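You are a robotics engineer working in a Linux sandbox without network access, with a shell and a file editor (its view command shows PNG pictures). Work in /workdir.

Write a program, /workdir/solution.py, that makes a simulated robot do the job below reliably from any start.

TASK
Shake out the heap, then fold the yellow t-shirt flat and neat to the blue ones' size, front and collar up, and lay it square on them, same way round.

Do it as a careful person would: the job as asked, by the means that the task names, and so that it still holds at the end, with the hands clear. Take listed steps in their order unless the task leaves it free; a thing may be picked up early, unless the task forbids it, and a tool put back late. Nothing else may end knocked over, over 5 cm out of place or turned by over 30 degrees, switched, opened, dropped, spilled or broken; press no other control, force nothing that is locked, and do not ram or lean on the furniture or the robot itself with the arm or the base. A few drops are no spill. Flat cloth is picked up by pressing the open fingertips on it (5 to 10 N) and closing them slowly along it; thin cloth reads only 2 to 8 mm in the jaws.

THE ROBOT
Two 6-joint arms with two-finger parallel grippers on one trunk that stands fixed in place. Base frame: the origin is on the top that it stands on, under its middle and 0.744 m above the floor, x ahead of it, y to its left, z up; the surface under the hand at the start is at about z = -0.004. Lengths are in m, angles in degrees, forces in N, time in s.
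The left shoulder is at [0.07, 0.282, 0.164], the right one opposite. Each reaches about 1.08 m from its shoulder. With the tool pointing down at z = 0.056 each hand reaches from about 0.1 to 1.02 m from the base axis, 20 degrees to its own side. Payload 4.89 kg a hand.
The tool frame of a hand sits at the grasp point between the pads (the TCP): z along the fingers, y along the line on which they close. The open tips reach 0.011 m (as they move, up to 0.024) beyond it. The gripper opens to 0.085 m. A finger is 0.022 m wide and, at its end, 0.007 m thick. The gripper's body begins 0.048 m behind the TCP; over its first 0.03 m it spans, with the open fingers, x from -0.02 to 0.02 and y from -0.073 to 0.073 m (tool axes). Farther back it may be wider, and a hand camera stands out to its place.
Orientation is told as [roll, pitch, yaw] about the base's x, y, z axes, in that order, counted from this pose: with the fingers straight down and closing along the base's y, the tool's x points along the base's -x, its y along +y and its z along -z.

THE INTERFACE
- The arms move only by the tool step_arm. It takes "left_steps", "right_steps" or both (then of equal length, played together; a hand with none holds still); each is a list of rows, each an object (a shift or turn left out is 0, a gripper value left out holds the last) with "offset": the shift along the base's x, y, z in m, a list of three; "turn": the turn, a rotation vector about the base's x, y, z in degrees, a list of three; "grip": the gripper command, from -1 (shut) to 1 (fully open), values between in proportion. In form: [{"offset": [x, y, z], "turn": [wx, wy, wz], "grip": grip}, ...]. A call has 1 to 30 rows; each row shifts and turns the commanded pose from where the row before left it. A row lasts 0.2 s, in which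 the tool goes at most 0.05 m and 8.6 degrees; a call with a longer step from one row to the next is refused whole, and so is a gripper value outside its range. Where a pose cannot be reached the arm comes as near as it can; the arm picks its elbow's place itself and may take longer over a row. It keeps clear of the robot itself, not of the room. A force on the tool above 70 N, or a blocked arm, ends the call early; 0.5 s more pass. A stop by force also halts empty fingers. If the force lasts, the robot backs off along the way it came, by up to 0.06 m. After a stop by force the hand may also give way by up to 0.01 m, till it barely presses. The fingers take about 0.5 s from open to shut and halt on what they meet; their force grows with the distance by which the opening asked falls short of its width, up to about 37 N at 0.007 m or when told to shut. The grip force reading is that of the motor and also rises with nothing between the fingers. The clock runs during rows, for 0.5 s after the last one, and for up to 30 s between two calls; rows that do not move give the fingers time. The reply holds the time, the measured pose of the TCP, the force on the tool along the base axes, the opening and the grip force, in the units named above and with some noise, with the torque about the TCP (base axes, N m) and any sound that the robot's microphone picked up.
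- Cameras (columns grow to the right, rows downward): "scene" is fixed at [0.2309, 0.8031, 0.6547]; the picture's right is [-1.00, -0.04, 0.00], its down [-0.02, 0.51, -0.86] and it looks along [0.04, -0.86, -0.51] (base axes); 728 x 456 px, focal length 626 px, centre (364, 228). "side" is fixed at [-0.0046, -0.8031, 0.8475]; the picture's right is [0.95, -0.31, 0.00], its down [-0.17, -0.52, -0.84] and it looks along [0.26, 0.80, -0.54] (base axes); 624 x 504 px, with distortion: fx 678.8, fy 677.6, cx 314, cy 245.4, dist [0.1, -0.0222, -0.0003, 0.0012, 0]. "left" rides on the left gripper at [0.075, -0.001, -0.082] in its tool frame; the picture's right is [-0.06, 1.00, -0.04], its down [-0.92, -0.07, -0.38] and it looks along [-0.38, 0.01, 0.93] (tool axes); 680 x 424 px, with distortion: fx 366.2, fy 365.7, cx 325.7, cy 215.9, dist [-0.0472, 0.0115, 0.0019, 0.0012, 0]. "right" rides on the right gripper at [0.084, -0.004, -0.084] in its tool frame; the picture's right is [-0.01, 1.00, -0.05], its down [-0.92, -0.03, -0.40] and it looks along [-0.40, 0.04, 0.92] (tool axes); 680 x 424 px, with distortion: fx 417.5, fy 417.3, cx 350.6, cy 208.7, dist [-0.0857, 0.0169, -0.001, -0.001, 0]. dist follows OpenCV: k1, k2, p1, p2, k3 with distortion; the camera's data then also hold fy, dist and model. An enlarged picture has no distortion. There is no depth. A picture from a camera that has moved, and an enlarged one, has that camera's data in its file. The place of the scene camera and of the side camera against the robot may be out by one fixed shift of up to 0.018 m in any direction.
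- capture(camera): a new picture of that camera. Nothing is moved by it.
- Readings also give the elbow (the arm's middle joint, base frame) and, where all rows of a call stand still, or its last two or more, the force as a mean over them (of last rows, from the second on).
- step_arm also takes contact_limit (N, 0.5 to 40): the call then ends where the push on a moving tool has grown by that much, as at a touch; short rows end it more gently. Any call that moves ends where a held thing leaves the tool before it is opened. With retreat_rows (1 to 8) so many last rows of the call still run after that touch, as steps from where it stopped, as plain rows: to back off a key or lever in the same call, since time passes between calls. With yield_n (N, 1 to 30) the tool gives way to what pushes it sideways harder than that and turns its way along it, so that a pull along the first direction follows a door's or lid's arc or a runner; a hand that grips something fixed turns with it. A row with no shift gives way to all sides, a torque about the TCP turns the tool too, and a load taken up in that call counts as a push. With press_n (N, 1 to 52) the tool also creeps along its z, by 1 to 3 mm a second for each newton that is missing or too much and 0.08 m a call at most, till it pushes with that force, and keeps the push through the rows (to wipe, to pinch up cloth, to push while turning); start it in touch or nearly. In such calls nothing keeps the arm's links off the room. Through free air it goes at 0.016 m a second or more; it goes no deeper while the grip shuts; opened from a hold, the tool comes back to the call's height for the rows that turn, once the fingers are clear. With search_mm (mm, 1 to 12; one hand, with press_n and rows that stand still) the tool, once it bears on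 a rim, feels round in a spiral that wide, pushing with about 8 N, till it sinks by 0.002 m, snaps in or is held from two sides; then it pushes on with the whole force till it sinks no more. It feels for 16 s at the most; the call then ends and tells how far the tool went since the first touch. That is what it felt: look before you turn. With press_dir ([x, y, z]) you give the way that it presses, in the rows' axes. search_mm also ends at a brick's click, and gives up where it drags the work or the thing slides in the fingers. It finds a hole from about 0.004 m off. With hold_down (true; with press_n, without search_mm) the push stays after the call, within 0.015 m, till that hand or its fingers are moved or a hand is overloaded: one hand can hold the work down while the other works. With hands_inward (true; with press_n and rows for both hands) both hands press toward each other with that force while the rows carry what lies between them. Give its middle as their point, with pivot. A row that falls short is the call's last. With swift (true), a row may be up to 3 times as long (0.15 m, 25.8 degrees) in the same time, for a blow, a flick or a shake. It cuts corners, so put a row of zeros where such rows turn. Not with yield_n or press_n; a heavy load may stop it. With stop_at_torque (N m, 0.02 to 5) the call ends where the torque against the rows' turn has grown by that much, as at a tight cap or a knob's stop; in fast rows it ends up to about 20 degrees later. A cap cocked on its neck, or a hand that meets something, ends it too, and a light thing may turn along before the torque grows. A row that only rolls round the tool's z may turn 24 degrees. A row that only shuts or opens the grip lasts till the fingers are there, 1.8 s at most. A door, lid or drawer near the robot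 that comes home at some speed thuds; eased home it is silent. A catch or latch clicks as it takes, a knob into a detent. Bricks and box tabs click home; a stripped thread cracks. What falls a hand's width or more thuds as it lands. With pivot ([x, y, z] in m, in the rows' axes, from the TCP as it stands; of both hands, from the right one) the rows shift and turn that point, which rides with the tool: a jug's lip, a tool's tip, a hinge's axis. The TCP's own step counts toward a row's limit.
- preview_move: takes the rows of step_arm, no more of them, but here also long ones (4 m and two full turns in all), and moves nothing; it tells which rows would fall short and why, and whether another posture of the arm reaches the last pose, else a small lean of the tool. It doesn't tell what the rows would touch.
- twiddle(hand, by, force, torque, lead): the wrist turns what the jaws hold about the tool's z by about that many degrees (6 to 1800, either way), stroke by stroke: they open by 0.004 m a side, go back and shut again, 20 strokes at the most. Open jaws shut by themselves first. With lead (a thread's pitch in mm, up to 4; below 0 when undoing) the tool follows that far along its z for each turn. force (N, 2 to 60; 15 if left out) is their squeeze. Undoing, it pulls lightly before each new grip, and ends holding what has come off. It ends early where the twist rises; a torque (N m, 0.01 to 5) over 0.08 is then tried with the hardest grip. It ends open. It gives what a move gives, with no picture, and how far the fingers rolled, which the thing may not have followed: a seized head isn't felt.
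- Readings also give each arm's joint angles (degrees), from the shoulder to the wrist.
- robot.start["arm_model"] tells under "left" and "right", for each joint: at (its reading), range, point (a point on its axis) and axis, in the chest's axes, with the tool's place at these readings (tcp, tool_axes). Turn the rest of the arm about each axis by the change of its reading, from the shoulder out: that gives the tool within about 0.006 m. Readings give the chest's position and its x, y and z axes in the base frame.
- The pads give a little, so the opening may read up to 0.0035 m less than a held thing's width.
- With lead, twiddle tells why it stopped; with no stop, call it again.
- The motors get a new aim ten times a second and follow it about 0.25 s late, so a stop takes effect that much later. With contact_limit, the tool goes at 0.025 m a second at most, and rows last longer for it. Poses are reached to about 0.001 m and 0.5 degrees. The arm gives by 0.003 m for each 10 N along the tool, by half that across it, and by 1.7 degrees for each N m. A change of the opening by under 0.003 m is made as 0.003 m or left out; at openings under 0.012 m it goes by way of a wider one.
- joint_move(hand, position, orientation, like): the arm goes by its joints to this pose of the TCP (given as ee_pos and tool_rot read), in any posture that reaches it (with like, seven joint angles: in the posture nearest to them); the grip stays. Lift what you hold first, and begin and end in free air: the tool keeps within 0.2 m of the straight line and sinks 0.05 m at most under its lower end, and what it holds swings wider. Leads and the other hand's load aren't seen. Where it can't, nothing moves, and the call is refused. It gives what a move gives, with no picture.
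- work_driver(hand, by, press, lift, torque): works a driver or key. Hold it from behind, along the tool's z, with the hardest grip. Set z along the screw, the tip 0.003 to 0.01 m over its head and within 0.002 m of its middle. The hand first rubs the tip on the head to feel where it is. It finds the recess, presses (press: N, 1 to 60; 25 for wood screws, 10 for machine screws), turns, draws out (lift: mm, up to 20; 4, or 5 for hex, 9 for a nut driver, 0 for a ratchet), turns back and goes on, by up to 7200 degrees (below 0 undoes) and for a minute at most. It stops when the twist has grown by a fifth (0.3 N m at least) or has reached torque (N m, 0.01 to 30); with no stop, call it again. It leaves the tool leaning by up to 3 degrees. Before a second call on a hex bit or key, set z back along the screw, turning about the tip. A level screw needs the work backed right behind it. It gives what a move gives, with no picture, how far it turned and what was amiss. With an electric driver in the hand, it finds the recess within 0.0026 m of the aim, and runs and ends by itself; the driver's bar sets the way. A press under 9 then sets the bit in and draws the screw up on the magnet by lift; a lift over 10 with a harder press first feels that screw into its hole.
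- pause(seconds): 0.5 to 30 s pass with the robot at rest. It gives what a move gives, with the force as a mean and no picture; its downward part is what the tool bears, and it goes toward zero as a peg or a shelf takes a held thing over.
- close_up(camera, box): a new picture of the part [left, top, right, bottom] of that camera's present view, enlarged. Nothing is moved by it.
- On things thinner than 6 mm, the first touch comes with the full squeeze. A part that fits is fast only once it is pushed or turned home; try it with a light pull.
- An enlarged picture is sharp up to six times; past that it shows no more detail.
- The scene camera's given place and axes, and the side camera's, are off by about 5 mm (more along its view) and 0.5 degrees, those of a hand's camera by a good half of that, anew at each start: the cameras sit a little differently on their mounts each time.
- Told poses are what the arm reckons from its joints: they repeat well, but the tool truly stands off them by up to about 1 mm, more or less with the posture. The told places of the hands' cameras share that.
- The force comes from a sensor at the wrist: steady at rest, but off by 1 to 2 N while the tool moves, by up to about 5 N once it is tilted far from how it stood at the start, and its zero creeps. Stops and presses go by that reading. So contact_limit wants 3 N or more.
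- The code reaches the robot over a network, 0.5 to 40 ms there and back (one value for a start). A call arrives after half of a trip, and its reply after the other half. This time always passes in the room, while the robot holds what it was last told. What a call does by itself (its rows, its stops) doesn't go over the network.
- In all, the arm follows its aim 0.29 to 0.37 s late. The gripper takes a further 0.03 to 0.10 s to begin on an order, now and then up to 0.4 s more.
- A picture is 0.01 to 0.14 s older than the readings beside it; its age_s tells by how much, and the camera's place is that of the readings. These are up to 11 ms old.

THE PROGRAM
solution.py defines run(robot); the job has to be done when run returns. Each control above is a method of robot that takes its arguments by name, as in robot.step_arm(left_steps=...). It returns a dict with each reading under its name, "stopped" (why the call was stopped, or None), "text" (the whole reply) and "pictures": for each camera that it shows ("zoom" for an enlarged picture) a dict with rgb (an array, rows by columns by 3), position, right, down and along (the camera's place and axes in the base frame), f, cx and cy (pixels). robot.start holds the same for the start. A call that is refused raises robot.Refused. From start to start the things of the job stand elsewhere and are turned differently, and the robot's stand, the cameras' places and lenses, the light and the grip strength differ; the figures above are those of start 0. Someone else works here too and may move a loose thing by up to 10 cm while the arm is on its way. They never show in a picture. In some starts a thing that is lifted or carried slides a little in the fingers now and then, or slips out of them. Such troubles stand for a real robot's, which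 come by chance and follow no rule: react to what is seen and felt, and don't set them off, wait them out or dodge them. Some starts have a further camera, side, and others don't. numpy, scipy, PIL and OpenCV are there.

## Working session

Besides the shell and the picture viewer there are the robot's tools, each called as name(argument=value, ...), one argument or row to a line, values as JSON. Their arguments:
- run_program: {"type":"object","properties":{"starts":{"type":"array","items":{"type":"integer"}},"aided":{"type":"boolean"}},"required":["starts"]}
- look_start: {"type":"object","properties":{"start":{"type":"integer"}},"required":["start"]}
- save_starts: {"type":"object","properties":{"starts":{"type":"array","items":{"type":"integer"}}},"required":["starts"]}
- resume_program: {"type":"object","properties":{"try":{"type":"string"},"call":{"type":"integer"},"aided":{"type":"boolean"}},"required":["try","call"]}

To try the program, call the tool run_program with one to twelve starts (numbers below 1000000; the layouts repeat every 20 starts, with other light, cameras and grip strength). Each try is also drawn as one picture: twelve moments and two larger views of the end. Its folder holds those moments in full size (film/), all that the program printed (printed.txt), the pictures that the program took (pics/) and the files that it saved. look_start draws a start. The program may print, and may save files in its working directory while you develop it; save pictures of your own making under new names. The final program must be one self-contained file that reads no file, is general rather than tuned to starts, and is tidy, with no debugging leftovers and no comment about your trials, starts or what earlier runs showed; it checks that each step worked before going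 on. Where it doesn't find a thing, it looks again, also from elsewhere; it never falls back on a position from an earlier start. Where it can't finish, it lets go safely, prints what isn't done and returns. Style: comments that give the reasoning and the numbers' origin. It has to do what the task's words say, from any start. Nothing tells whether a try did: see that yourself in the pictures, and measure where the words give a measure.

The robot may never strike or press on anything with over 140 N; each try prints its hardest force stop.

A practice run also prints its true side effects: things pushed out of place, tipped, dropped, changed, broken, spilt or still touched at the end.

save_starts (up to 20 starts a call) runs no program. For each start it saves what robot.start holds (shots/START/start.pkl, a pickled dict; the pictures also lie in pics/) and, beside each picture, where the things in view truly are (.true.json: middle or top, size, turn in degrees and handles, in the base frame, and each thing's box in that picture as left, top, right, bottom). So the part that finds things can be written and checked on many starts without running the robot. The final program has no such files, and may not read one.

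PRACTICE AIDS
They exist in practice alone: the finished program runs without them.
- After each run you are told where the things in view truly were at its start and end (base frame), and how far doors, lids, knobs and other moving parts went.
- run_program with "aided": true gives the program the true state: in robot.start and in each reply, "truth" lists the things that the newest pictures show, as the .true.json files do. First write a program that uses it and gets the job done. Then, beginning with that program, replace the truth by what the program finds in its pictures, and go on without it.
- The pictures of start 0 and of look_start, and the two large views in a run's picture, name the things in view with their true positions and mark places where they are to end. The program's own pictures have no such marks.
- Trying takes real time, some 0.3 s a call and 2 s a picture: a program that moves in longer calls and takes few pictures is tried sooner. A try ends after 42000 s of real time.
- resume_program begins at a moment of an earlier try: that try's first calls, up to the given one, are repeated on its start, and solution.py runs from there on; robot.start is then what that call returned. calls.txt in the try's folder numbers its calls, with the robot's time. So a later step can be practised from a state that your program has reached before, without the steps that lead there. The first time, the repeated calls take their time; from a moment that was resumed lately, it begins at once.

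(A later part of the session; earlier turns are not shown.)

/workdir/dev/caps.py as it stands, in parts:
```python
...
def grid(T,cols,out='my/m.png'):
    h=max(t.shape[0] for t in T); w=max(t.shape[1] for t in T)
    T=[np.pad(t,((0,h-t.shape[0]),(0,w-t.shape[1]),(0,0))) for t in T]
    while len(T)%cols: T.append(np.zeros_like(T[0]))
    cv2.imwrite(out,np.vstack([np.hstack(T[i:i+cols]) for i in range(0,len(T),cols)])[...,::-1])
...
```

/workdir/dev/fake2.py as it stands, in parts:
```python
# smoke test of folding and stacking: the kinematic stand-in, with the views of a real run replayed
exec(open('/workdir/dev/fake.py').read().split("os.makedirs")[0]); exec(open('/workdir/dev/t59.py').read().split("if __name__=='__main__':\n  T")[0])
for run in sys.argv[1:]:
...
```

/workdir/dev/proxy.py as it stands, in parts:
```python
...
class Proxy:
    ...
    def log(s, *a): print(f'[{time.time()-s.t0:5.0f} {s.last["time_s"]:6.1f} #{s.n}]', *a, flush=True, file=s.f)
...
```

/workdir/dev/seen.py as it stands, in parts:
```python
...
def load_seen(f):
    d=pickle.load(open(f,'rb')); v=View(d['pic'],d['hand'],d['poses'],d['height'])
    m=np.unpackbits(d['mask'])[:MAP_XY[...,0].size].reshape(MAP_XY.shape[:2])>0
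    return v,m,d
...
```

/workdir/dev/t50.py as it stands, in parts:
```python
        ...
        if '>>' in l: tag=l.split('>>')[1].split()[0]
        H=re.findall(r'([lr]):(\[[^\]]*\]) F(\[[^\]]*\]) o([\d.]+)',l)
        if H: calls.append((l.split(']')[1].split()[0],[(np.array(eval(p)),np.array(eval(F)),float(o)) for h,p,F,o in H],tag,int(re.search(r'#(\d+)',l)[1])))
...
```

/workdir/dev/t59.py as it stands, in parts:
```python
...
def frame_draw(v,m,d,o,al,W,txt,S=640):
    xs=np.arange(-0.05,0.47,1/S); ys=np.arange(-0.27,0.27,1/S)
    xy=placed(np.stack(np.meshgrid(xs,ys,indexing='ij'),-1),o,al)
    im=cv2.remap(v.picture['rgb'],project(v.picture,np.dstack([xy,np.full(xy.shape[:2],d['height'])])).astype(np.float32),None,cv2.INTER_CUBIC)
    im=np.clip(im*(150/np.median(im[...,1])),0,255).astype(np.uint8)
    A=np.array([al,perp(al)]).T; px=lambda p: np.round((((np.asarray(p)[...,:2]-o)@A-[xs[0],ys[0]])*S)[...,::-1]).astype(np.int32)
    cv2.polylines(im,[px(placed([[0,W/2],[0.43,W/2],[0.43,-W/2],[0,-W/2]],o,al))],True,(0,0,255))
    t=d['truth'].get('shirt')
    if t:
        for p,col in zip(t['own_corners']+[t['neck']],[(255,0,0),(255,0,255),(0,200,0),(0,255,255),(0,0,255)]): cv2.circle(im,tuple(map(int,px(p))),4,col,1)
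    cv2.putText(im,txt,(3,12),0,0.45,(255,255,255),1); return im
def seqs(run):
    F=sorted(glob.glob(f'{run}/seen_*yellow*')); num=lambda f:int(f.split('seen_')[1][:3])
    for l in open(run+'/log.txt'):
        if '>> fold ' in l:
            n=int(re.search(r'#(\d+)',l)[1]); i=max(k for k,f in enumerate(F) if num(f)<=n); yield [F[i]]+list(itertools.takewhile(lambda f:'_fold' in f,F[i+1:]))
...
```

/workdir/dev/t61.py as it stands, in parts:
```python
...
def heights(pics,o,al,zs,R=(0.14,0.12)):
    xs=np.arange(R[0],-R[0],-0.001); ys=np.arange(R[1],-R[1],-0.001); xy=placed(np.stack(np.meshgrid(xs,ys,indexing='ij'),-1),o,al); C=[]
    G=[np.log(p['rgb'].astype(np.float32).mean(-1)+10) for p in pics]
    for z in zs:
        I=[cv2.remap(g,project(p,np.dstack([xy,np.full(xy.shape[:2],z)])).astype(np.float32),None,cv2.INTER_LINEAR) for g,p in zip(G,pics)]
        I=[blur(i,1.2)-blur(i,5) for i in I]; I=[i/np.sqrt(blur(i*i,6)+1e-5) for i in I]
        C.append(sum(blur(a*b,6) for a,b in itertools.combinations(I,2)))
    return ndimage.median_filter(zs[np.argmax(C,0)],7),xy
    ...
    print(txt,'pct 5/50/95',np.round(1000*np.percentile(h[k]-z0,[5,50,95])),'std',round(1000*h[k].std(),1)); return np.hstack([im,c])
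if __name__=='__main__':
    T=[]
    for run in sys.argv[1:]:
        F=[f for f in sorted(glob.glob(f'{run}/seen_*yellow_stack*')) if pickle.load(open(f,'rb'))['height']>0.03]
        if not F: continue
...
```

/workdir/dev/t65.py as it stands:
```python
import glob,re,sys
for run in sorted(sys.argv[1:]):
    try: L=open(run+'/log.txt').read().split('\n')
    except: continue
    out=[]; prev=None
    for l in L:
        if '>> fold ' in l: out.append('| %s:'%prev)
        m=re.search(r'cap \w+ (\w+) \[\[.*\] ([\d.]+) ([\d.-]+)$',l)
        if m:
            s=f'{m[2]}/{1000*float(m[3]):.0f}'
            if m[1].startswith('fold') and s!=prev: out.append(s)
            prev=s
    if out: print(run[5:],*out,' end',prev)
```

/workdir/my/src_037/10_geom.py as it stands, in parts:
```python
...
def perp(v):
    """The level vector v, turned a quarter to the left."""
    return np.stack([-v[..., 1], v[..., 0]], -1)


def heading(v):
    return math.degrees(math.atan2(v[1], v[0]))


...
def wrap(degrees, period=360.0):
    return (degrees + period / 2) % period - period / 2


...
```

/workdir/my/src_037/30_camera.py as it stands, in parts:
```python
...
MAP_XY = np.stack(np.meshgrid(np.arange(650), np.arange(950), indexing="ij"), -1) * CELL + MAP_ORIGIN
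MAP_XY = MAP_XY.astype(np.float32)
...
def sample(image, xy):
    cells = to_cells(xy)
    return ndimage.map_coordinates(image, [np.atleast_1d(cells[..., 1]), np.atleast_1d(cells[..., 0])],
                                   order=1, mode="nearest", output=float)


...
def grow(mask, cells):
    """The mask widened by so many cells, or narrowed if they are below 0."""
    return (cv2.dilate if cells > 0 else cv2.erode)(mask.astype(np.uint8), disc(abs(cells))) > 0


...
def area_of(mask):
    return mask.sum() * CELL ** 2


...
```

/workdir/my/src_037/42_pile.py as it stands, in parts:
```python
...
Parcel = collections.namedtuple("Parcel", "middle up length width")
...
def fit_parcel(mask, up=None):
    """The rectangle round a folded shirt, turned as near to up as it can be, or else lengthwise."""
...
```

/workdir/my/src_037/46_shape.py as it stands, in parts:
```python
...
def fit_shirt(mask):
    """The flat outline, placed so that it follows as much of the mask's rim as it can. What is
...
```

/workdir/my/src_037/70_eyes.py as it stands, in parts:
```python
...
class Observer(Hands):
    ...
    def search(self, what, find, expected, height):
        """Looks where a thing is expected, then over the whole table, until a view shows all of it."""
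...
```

View /workdir/my/m.png

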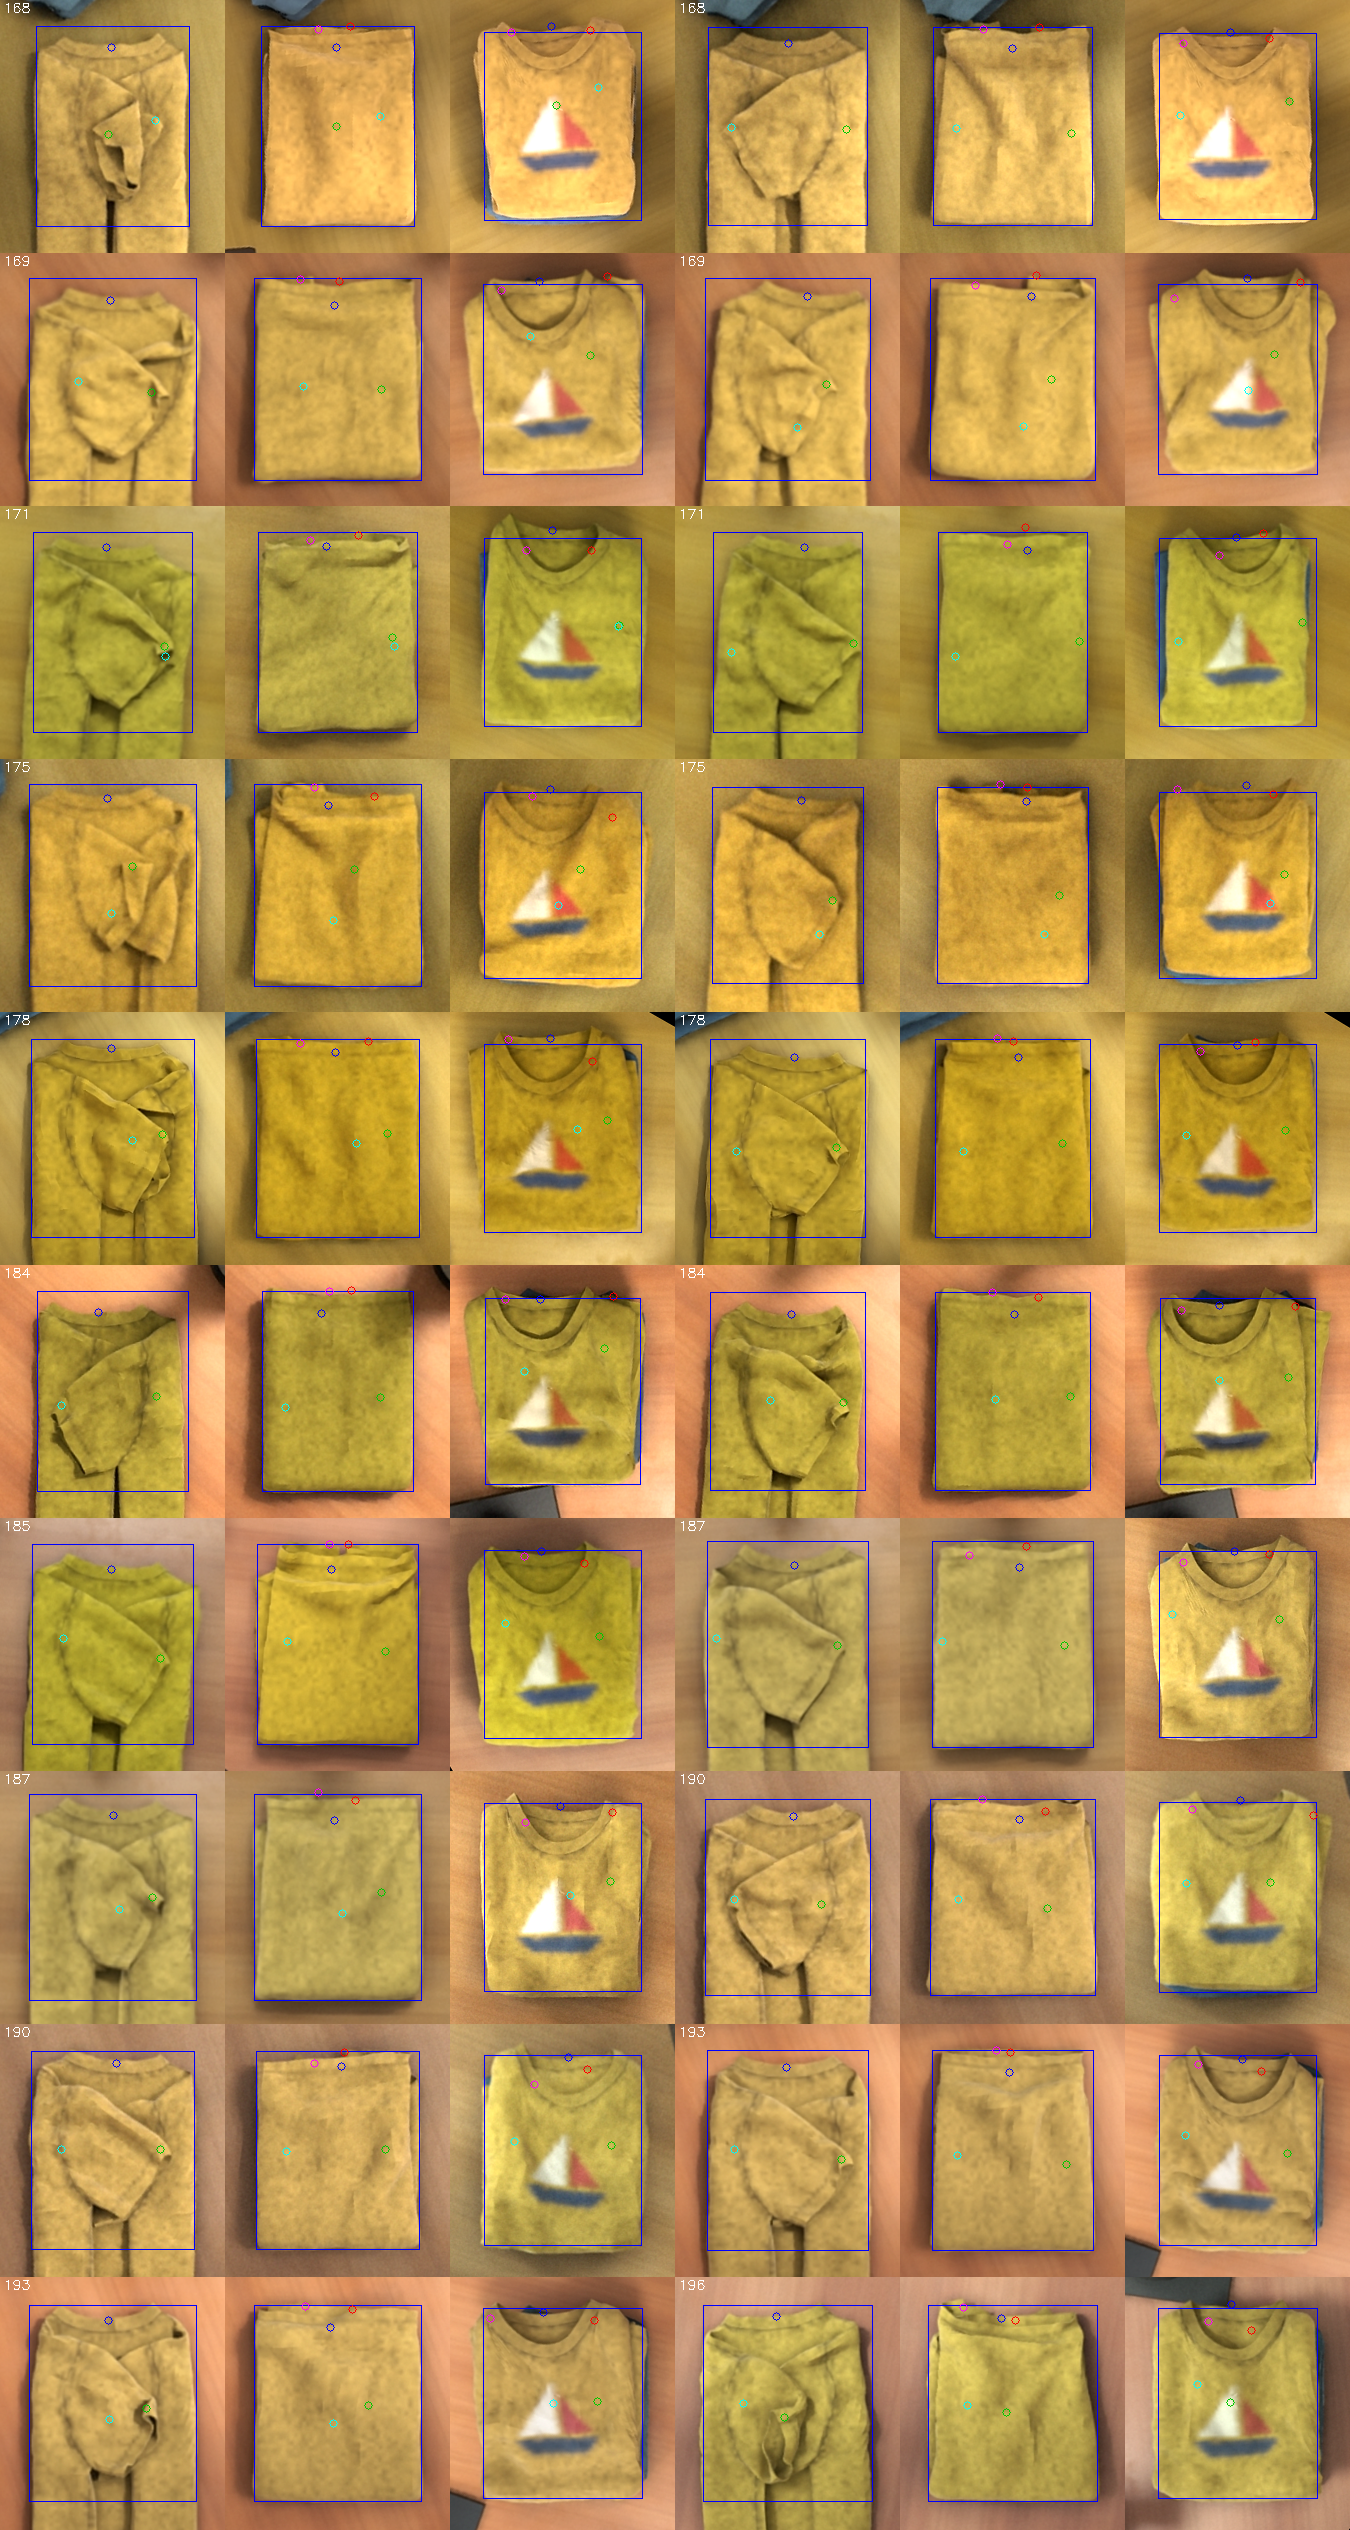

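```bash
cd /workdir && cat > dev/t70.py <<'EOF'
# what stacking does: all in the pile's frame (left positive), mm
exec(open('/workdir/dev/t59.py').read().split("if __name__=='__main__':\n  T")[0])
def edges(m,P,xs):
    L=(MAP_XY[m]-P.middle)@np.array([P.up,perp(P.up)]).T
    return np.array([[f(L[np.abs(L[:,0]-x)<0.006,1]) for f in (np.max,np.min)] for x in xs]), np.percentile([L[np.abs(L[:,1]-y)<0.004,0].min() for y in np.linspace(-0.05,0.05,9)],50), L[:,0].max()
R=[]; num=lambda f:int(f.split('seen_')[1][:3])
for run in sys.argv[1:]:
    F=sorted(glob.glob(f'{run}/seen_*yellow*')); log=open(run+'/log.txt').read().split('\n')
    for S in seqs(run):
        A=[(f,area_of(load_seen(f)[1])) for f in S]; pa=[f for f,a in A if a<0.055][-1:]
        nxt=[f for f in itertools.takewhile(lambda f:'_stack' in f,F[F.index(S[-1])+1:]) if pickle.load(open(f,'rb'))['height']>0.03]
        if not(pa and nxt): continue
        _,m0,d0=load_seen(S[0]); s=fit_shirt(m0); _,m1,d1=load_seen(pa[0]); _,m2,d2=load_seen(nxt[0]); P=Parcel(*d2['pile']); p=fit_parcel(m1,-s.down)
        first=max((1,-1),key=functools.partial(tuck_of,m0,s))
        def loc(d,P,sg): t=d['truth']['shirt']; return 1000*(np.array(t['own_corners'][:2]+[t['neck']])[:,:2]-P.middle)@np.array([P.up,sg*perp(P.up)]).T
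        a,b=loc(d1,p,-1),loc(d2,P,1); e,lo,hi=edges(m2,P,(-0.08,0,0.07)); e=1000*e
        rows=[l for l in log if re.search(r'#(\d+)\]   \d+r',l) and num(pa[0])<int(re.search(r'#(\d+)',l)[1])<num(nxt[0])]
        held=[l for l in rows if all(1<float(x)<18 for x in re.findall(r' o([\d.]+)',l))]; pos=lambda l:np.array([eval(x) for x in re.findall(r'[lr]:(\[.*?\])',l)])
        q0,q1=pos(held[-3]),pos(held[-1])
        h0=1000*(q0[:,:2]-p.middle)@-perp(p.up); h1=1000*(q1[:,:2]-P.middle)@perp(P.up)
        r=[first,wrap(heading(P.up)-heading(-p.up)),1000*(p.width-P.width),a[2,1],b[2,1]-a[2,1],a[:2,1].mean(),b[:2,1].mean()-a[:2,1].mean(),np.ptp(a[:,1][:2]),np.ptp(b[:2,1]),*(e[:,0]-e[:,1]-1000*P.width),*e.mean(1),1000*(lo+P.length/2),1000*(hi-P.length/2),b[2,0]-500*P.length,b[:2,0].mean()-500*P.length,*h0,*h1]
        R.append(r); print(run[-3:],' '.join(f'{x:5.0f}' for x in r))
print('   ',' '.join(f'{x:>5}' for x in 'first turn dW neck0 dneck hem0 dhem gap0 gap1 Wfold Wmid Wcol mfold mmid mcol lo hi neckx hemx l0 r0 l1 r1'.split()))
print('avg',' '.join(f'{x:5.0f}' for x in np.mean(R,0))); print('std',' '.join(f'{x:5.0f}' for x in np.std(R,0)))
EOF
python3 dev/t70.py runs/036* runs/037*
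cat > dev/t71.py <<'EOF'
exec(open('/workdir/dev/t61.py').read().split("if __name__=='__main__':\n    T")[0])
T=[]; num=lambda f:int(re.search(r'(seen|cap)_(\d+)',f)[2]); R=[]
for run in sys.argv[1:]:
    Fs={k:sorted(glob.glob(f'{run}/cap_*ster{k}.pkl')) for k in 'ABC'}; st=re.findall(r'stroke (\w+)',open(run+'/log.txt').read())[::2]
    for i in range(len(Fs['C'])//2):
        f=[f for f in sorted(glob.glob(f'{run}/seen_*yellow_stack*')) if num(f)>num(Fs['C'][2*i+1])][0]
        v,m,d=load_seen(f); P=Parcel(*d['pile']); z0=d['room'][3]+0.038; row=[]; r=[]
        for k in 'ABC':
            D=[pickle.load(open(g,'rb')) for g in Fs[k][2*i:2*i+2]]
            h,xy=heights([x['pic'] for x in D],P.middle,P.up,z0+np.arange(-0.005,0.05,0.001)); kk=sample(np.float32(grow(m,-7)),xy)>0.5
            top=[t['top_z'] for t in D[0]['truth'] if 'yellow' in t['name']][0]
            r+=[1000*(top-z0),*(1000*np.percentile(h[kk]-z0,[5,50,95])),1000*h[kk].std()]
            row.append(cv2.resize(cv2.applyColorMap(np.uint8(np.clip((h-z0)/0.04,0,1)*255),cv2.COLORMAP_TURBO)[...,::-1]*(sample(np.float32(grow(m,-2)),xy)>0.5)[...,None],None,fx=0.55,fy=0.55))
        im=np.ascontiguousarray(np.hstack(row)); cv2.putText(im,run[-3:]+' '+st[i],(3,12),0,0.45,(255,255,255),1); T.append(im); R.append([st[i]=='True']+r)
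        print(run[-3:],st[i][0],' '.join(f'{x:5.1f}' for x in r))
R=np.array(R)
for k in (0,1): print('stroke',k,' '.join(f'{x:5.1f}' for x in R[R[:,0]==k,1:].mean(0)))
grid(T,4)
EOF
python3 dev/t71.py runs/037*; python3 dev/t65.py runs/037*
```

```text
140     1  -124    -0    14   -11     4     3    26   112   -10     9    20     1     2     2    -4     1   -11    -4    69   -69    71   -56
142     1   -93    -4    11    -9    -1     1    25    43    -5    -4     2     1    -1    -2     2    14     8   -18    67   -67    69   -67
143     1     9    -6   -16    -7    -2    -3    34    90   -18    -5     5     1     2     1     3    13     7    -7    65   -68    65   -69
144    -1   -46   -15   -28   -15    14   -12    23    99   -25    -2    15    -2    -7   -12     4     5    -6    -7   -72    64   -57    63
145    -1    16    11    -5    -3   -25    21    72    86     9    22    30     4    -1    -2     9    23    21    -2    70   -75    70   -76
146    -1   -26    -1    -4    -2    14   -10    61    84   -15   -10    -5    -2     1     5    -0     8    -3    -2    68   -70    70   -69
148    -1   -50     0    -8     2    -6    -6    58   102    -3     2     8    -2    -3    -7    -2    17    12   -16    65   -75    67   -74
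152    -1   -22    -6     4   -16     9    29    35   135   -10    18    29     3     5     4    10    19    10     1    67   -68    69   -68
154    -1  -148    -8    -9    -9     2     5    56    83   -19   -16    -8     0    -1    -3     4    20     5    -4    61   -70    61   -68
157     1   -90    11    13     8    -4     8    49    72     1     0    11    -5     1    10     1     4    -2   -13    72   -70    74   -62
159     1   -79    -4    14   -10    -2    -4    33   108   -16    -3    13    -2     0     4     5    12     1    -2    68   -71    69   -57
168     1   -52    -4    -2   -11    -4    -9    35    88   -17    -6     5    -1    -6   -10     5    17     7     2    66   -70    68   -71
168    -1   -49     2    -1    -7    -2   -12    63    96    -1    -2     2    -3    -5    -7    -3     6     0    -9    72   -71    73   -72
169     1   -47    10    -4   -22   -20    11    44   118     2    14    26    -4   -10   -10     4    16     3     2    72   -76    74   -75
169     1   -52     8    21   -10    -8     8    68   140    -5     9    33     5     5     5     1    17     7    -6    73   -72    75   -70
171     1   -32     3   -13     2    -4    -0    53    73    -1     6     1    -2     3     6     2    25     9   -14    67   -71    67   -70
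171     1   -34    -9    17   -18     4     0    21    49   -14   -17   -23    -5     0     0    -1    16     1    -7    66   -65    66   -67
175     1     2    10   -11    -3     7     3    67    89     4     9    10    -3    -1     1    -5    10     3   -17    74   -73    75   -73
175     1  -152    -7    15    -5     1   -14    30   107   -15    -6    12    -1     1    -4     4    12     8     1   -67    66   -62    67
178     1   -62     6    -3   -11    -4   -10    75    93    -3     4     9    -4    -7   -10     2    18     6    -7    72   -71    73   -70
178     1   -67    -1     6    -7    -8    -3    18    62    -8    -6    -6    -2    -1    -5     5    12    -1    -3    65   -72    67   -70
184    -1   -40    -4   -18    -7     3    -7    25   120   -10    12    26    -3    -7    -8    -1    11    -1     0   -67    68   -63    68
184     1   -38     1     2   -22     3    -3    51   127    -4    13    27    -2    -2     1    -4     9    -8   -11   -74    65   -67    70
185     1     2     5    -7   -17     1   -11    21    66    -1     9    17    -5    -8    -9    -6     8    -1   -10    74   -68    74   -68
187     1   -10     4     7   -10   -17     4    63    95    -7     6    11    -1    -5    -8    -2    17    -1    -8    70   -67    72   -64
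187     1   -17    13    -4     1    -1     8    40    97    -5     7    16    -0     0     3    -6     9    -3   -15    76   -71    77   -67
190    -1   -90    10     7    -4     1    16    69   135     5    15    23    -1    -1     5     3    11     3   -11    74   -74    81   -67
190     1   -92     6     4     2    -9     7    33    59     2     7     6    -2     4     1    -8    12    -2   -23    72   -68    76   -65
193     1   -82     5    -4     9   -10     2    16    71     2     9     7    -4     1     5    -7    10    -4   -14    73   -71    75   -65
193     1   -84    10    -9   -13   -10   -13    52   116     1    14    22     1    -3    -4    -3     8    -5   -12    75   -73    78   -69
196     1    -4    11   -13     5   -26    17    58    47     9     6     2    -0    -2    -3    -2     6     5   -19    78   -76    77   -76
    first  turn    dW neck0 dneck  hem0  dhem  gap0  gap1 Wfold  Wmid  Wcol mfold  mmid  mcol    lo    hi neckx  hemx    l0    r0    l1    r1
avg     0   -53     2    -1    -7    -3     1    44    92    -6     4    11    -1    -1    -2     0    12     2    -8    52   -53    54   -51
std     1    42     7    11     8     9    10    18    26     9     9    13     2     4     6     4     6     7     7    47    46    45    46
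168 F  35.3  20.0  31.0  37.0   5.3  35.3  20.0  29.0  38.0   7.1  33.3  20.0  29.0  36.0   5.2
168 T  37.3  22.0  29.0  39.0   5.5  37.3  18.0  28.0  37.0   6.2  37.3  19.0  27.0  37.0   5.7
169 F  39.2  18.0  28.0  41.0   7.1  39.2  14.0  26.0  40.0   8.1  39.2  14.0  25.0  38.0   7.1
169 T  38.2  14.0  29.0  42.0   8.0  37.2  13.0  25.0  37.0   7.2  36.2  10.0  22.0  29.0   5.9
171 F  35.9  19.0  30.0  39.0   6.1  35.9  21.0  30.0  41.0   6.2  35.9  21.0  29.0  41.0   5.9
171 T  43.9  21.0  32.0  47.0   8.8  43.9  20.0  32.0  47.0   8.8  39.9  18.0  28.0  41.0   7.8
175 F  37.8  16.0  29.0  38.0   6.8  35.8  18.0  29.0  39.0   6.8  35.8  12.0  25.0  37.0   7.6
175 T  35.8  19.0  31.0  43.0   7.1  34.8  18.0  29.0  43.0   7.7  31.8  14.0  25.0  37.0   7.1
178 F  37.7  18.0  29.0  38.0   6.3  36.7  17.0  32.0  43.0   7.8  35.7  12.0  24.0  35.0   7.0
178 T  37.7  17.0  25.0  34.0   5.3  35.7  20.0  33.0  42.0   7.2  35.7  23.0  33.0  42.0   6.5
184 T  37.1  12.0  24.0  33.0   6.0  37.1  11.0  23.0  32.0   6.5  36.1  16.0  26.0  36.0   6.6
184 F  38.1  12.0  23.0  33.0   6.1  38.1  15.0  25.0  35.0   6.3  38.1  16.0  25.0  34.0   6.1
185 T  36.1  23.0  30.0  37.0   5.0  34.1  22.0  30.0  37.0   5.1  33.1  22.0  29.0  37.0   4.4
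187 T  33.3  15.0  26.0  33.0   5.6  33.3  15.0  24.0  32.0   5.8  31.3  12.0  22.0  28.0   5.6
187 F  34.3  19.0  27.0  35.0   5.5  32.3  13.0  25.0  33.0   7.1  32.3  11.0  23.0  32.0   7.8
190 T  37.1  20.0  30.0  40.0   6.3  36.1  20.0  29.0  38.0   6.3  37.1  16.0  28.0  39.0   7.4
190 F  38.1  24.0  32.0  41.0   5.6  38.1  20.0  29.0  40.0   6.1  38.1  22.0  33.0  43.0   7.1
193 T  43.5  25.0  34.0  39.0   4.7  34.5  20.0  29.0  36.0   5.3  33.5  22.0  29.0  36.0   4.1
193 F  35.5  26.0  33.0  41.0   5.0  35.5  18.0  29.0  37.0   6.0  35.5  24.0  32.0  40.0   5.1
196 T  36.6  23.0  32.0  41.0   6.2  36.6  14.0  23.0  34.0   6.2  31.6  16.0  24.0  32.0   5.0
stroke 0  36.9  19.1  29.1  38.1   6.0  36.3  17.3  28.2  38.4   6.8  36.0  16.9  27.2  37.3   6.5
stroke 1  37.9  19.2  29.3  38.9   6.2  36.4  17.4  27.7  37.7   6.6  34.9  17.1  26.6  35.8   6.0
037_start161 | 0.89/23: 0.72/23 0.51/28  end 0.51/28
037_start168 | 0.92/25: 0.69/25 0.48/30 0.47/30 0.25/30 | 0.95/19: 0.72/16 0.48/17 0.49/15 0.26/28  end 0.26/67
037_start169 | 0.94/15: 0.51/22 0.52/19 0.28/26 | 0.94/20: 0.68/18 0.5/22 0.51/23 0.26/31  end 0.28/68
037_start171 | 0.9/27: 0.7/22 0.48/28 0.49/28 0.25/33 | 0.92/34: 0.68/24 0.45/27 0.46/23 0.24/30  end 0.24/72
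037_start175 | 0.9/25: 0.73/33 0.5/34 0.51/30 0.27/35 | 0.89/26: 0.66/31 0.47/31 0.47/30 0.25/30  end 0.26/68
037_start178 | 0.92/24: 0.74/34 0.5/26 0.51/26 0.27/29 | 0.94/24: 0.72/15 0.48/22 0.49/23 0.26/31  end 0.25/69
037_start184 | 0.92/31: 0.68/16 0.47/22 0.47/23 0.26/25 | 0.93/19: 0.71/39 0.48/27 0.49/24 0.26/26  end 0.27/68
037_start185 | 0.97/16: 0.5/25 0.27/34  end 0.27/67
037_start187 | 0.94/20: 0.7/15 0.48/25 0.26/30 | 0.93/19: 0.7/20 0.48/25 0.5/25 0.27/31  end 0.27/66
037_start190 | 0.93/23: 0.71/35 0.51/33 0.26/41 | 0.94/24: 0.49/30 0.5/30 0.26/38  end 0.27/75
037_start193 | 0.94/25: 0.72/33 0.49/28 0.5/25 0.26/32 | 0.92/25: 0.71/24 0.5/23 0.51/23 0.26/31  end 0.28/68
037_start196 | 0.87/33: 0.71/22 0.5/30 0.51/30 0.26/31 | 0.88/18: 0.7/21  end 0.7/21
```

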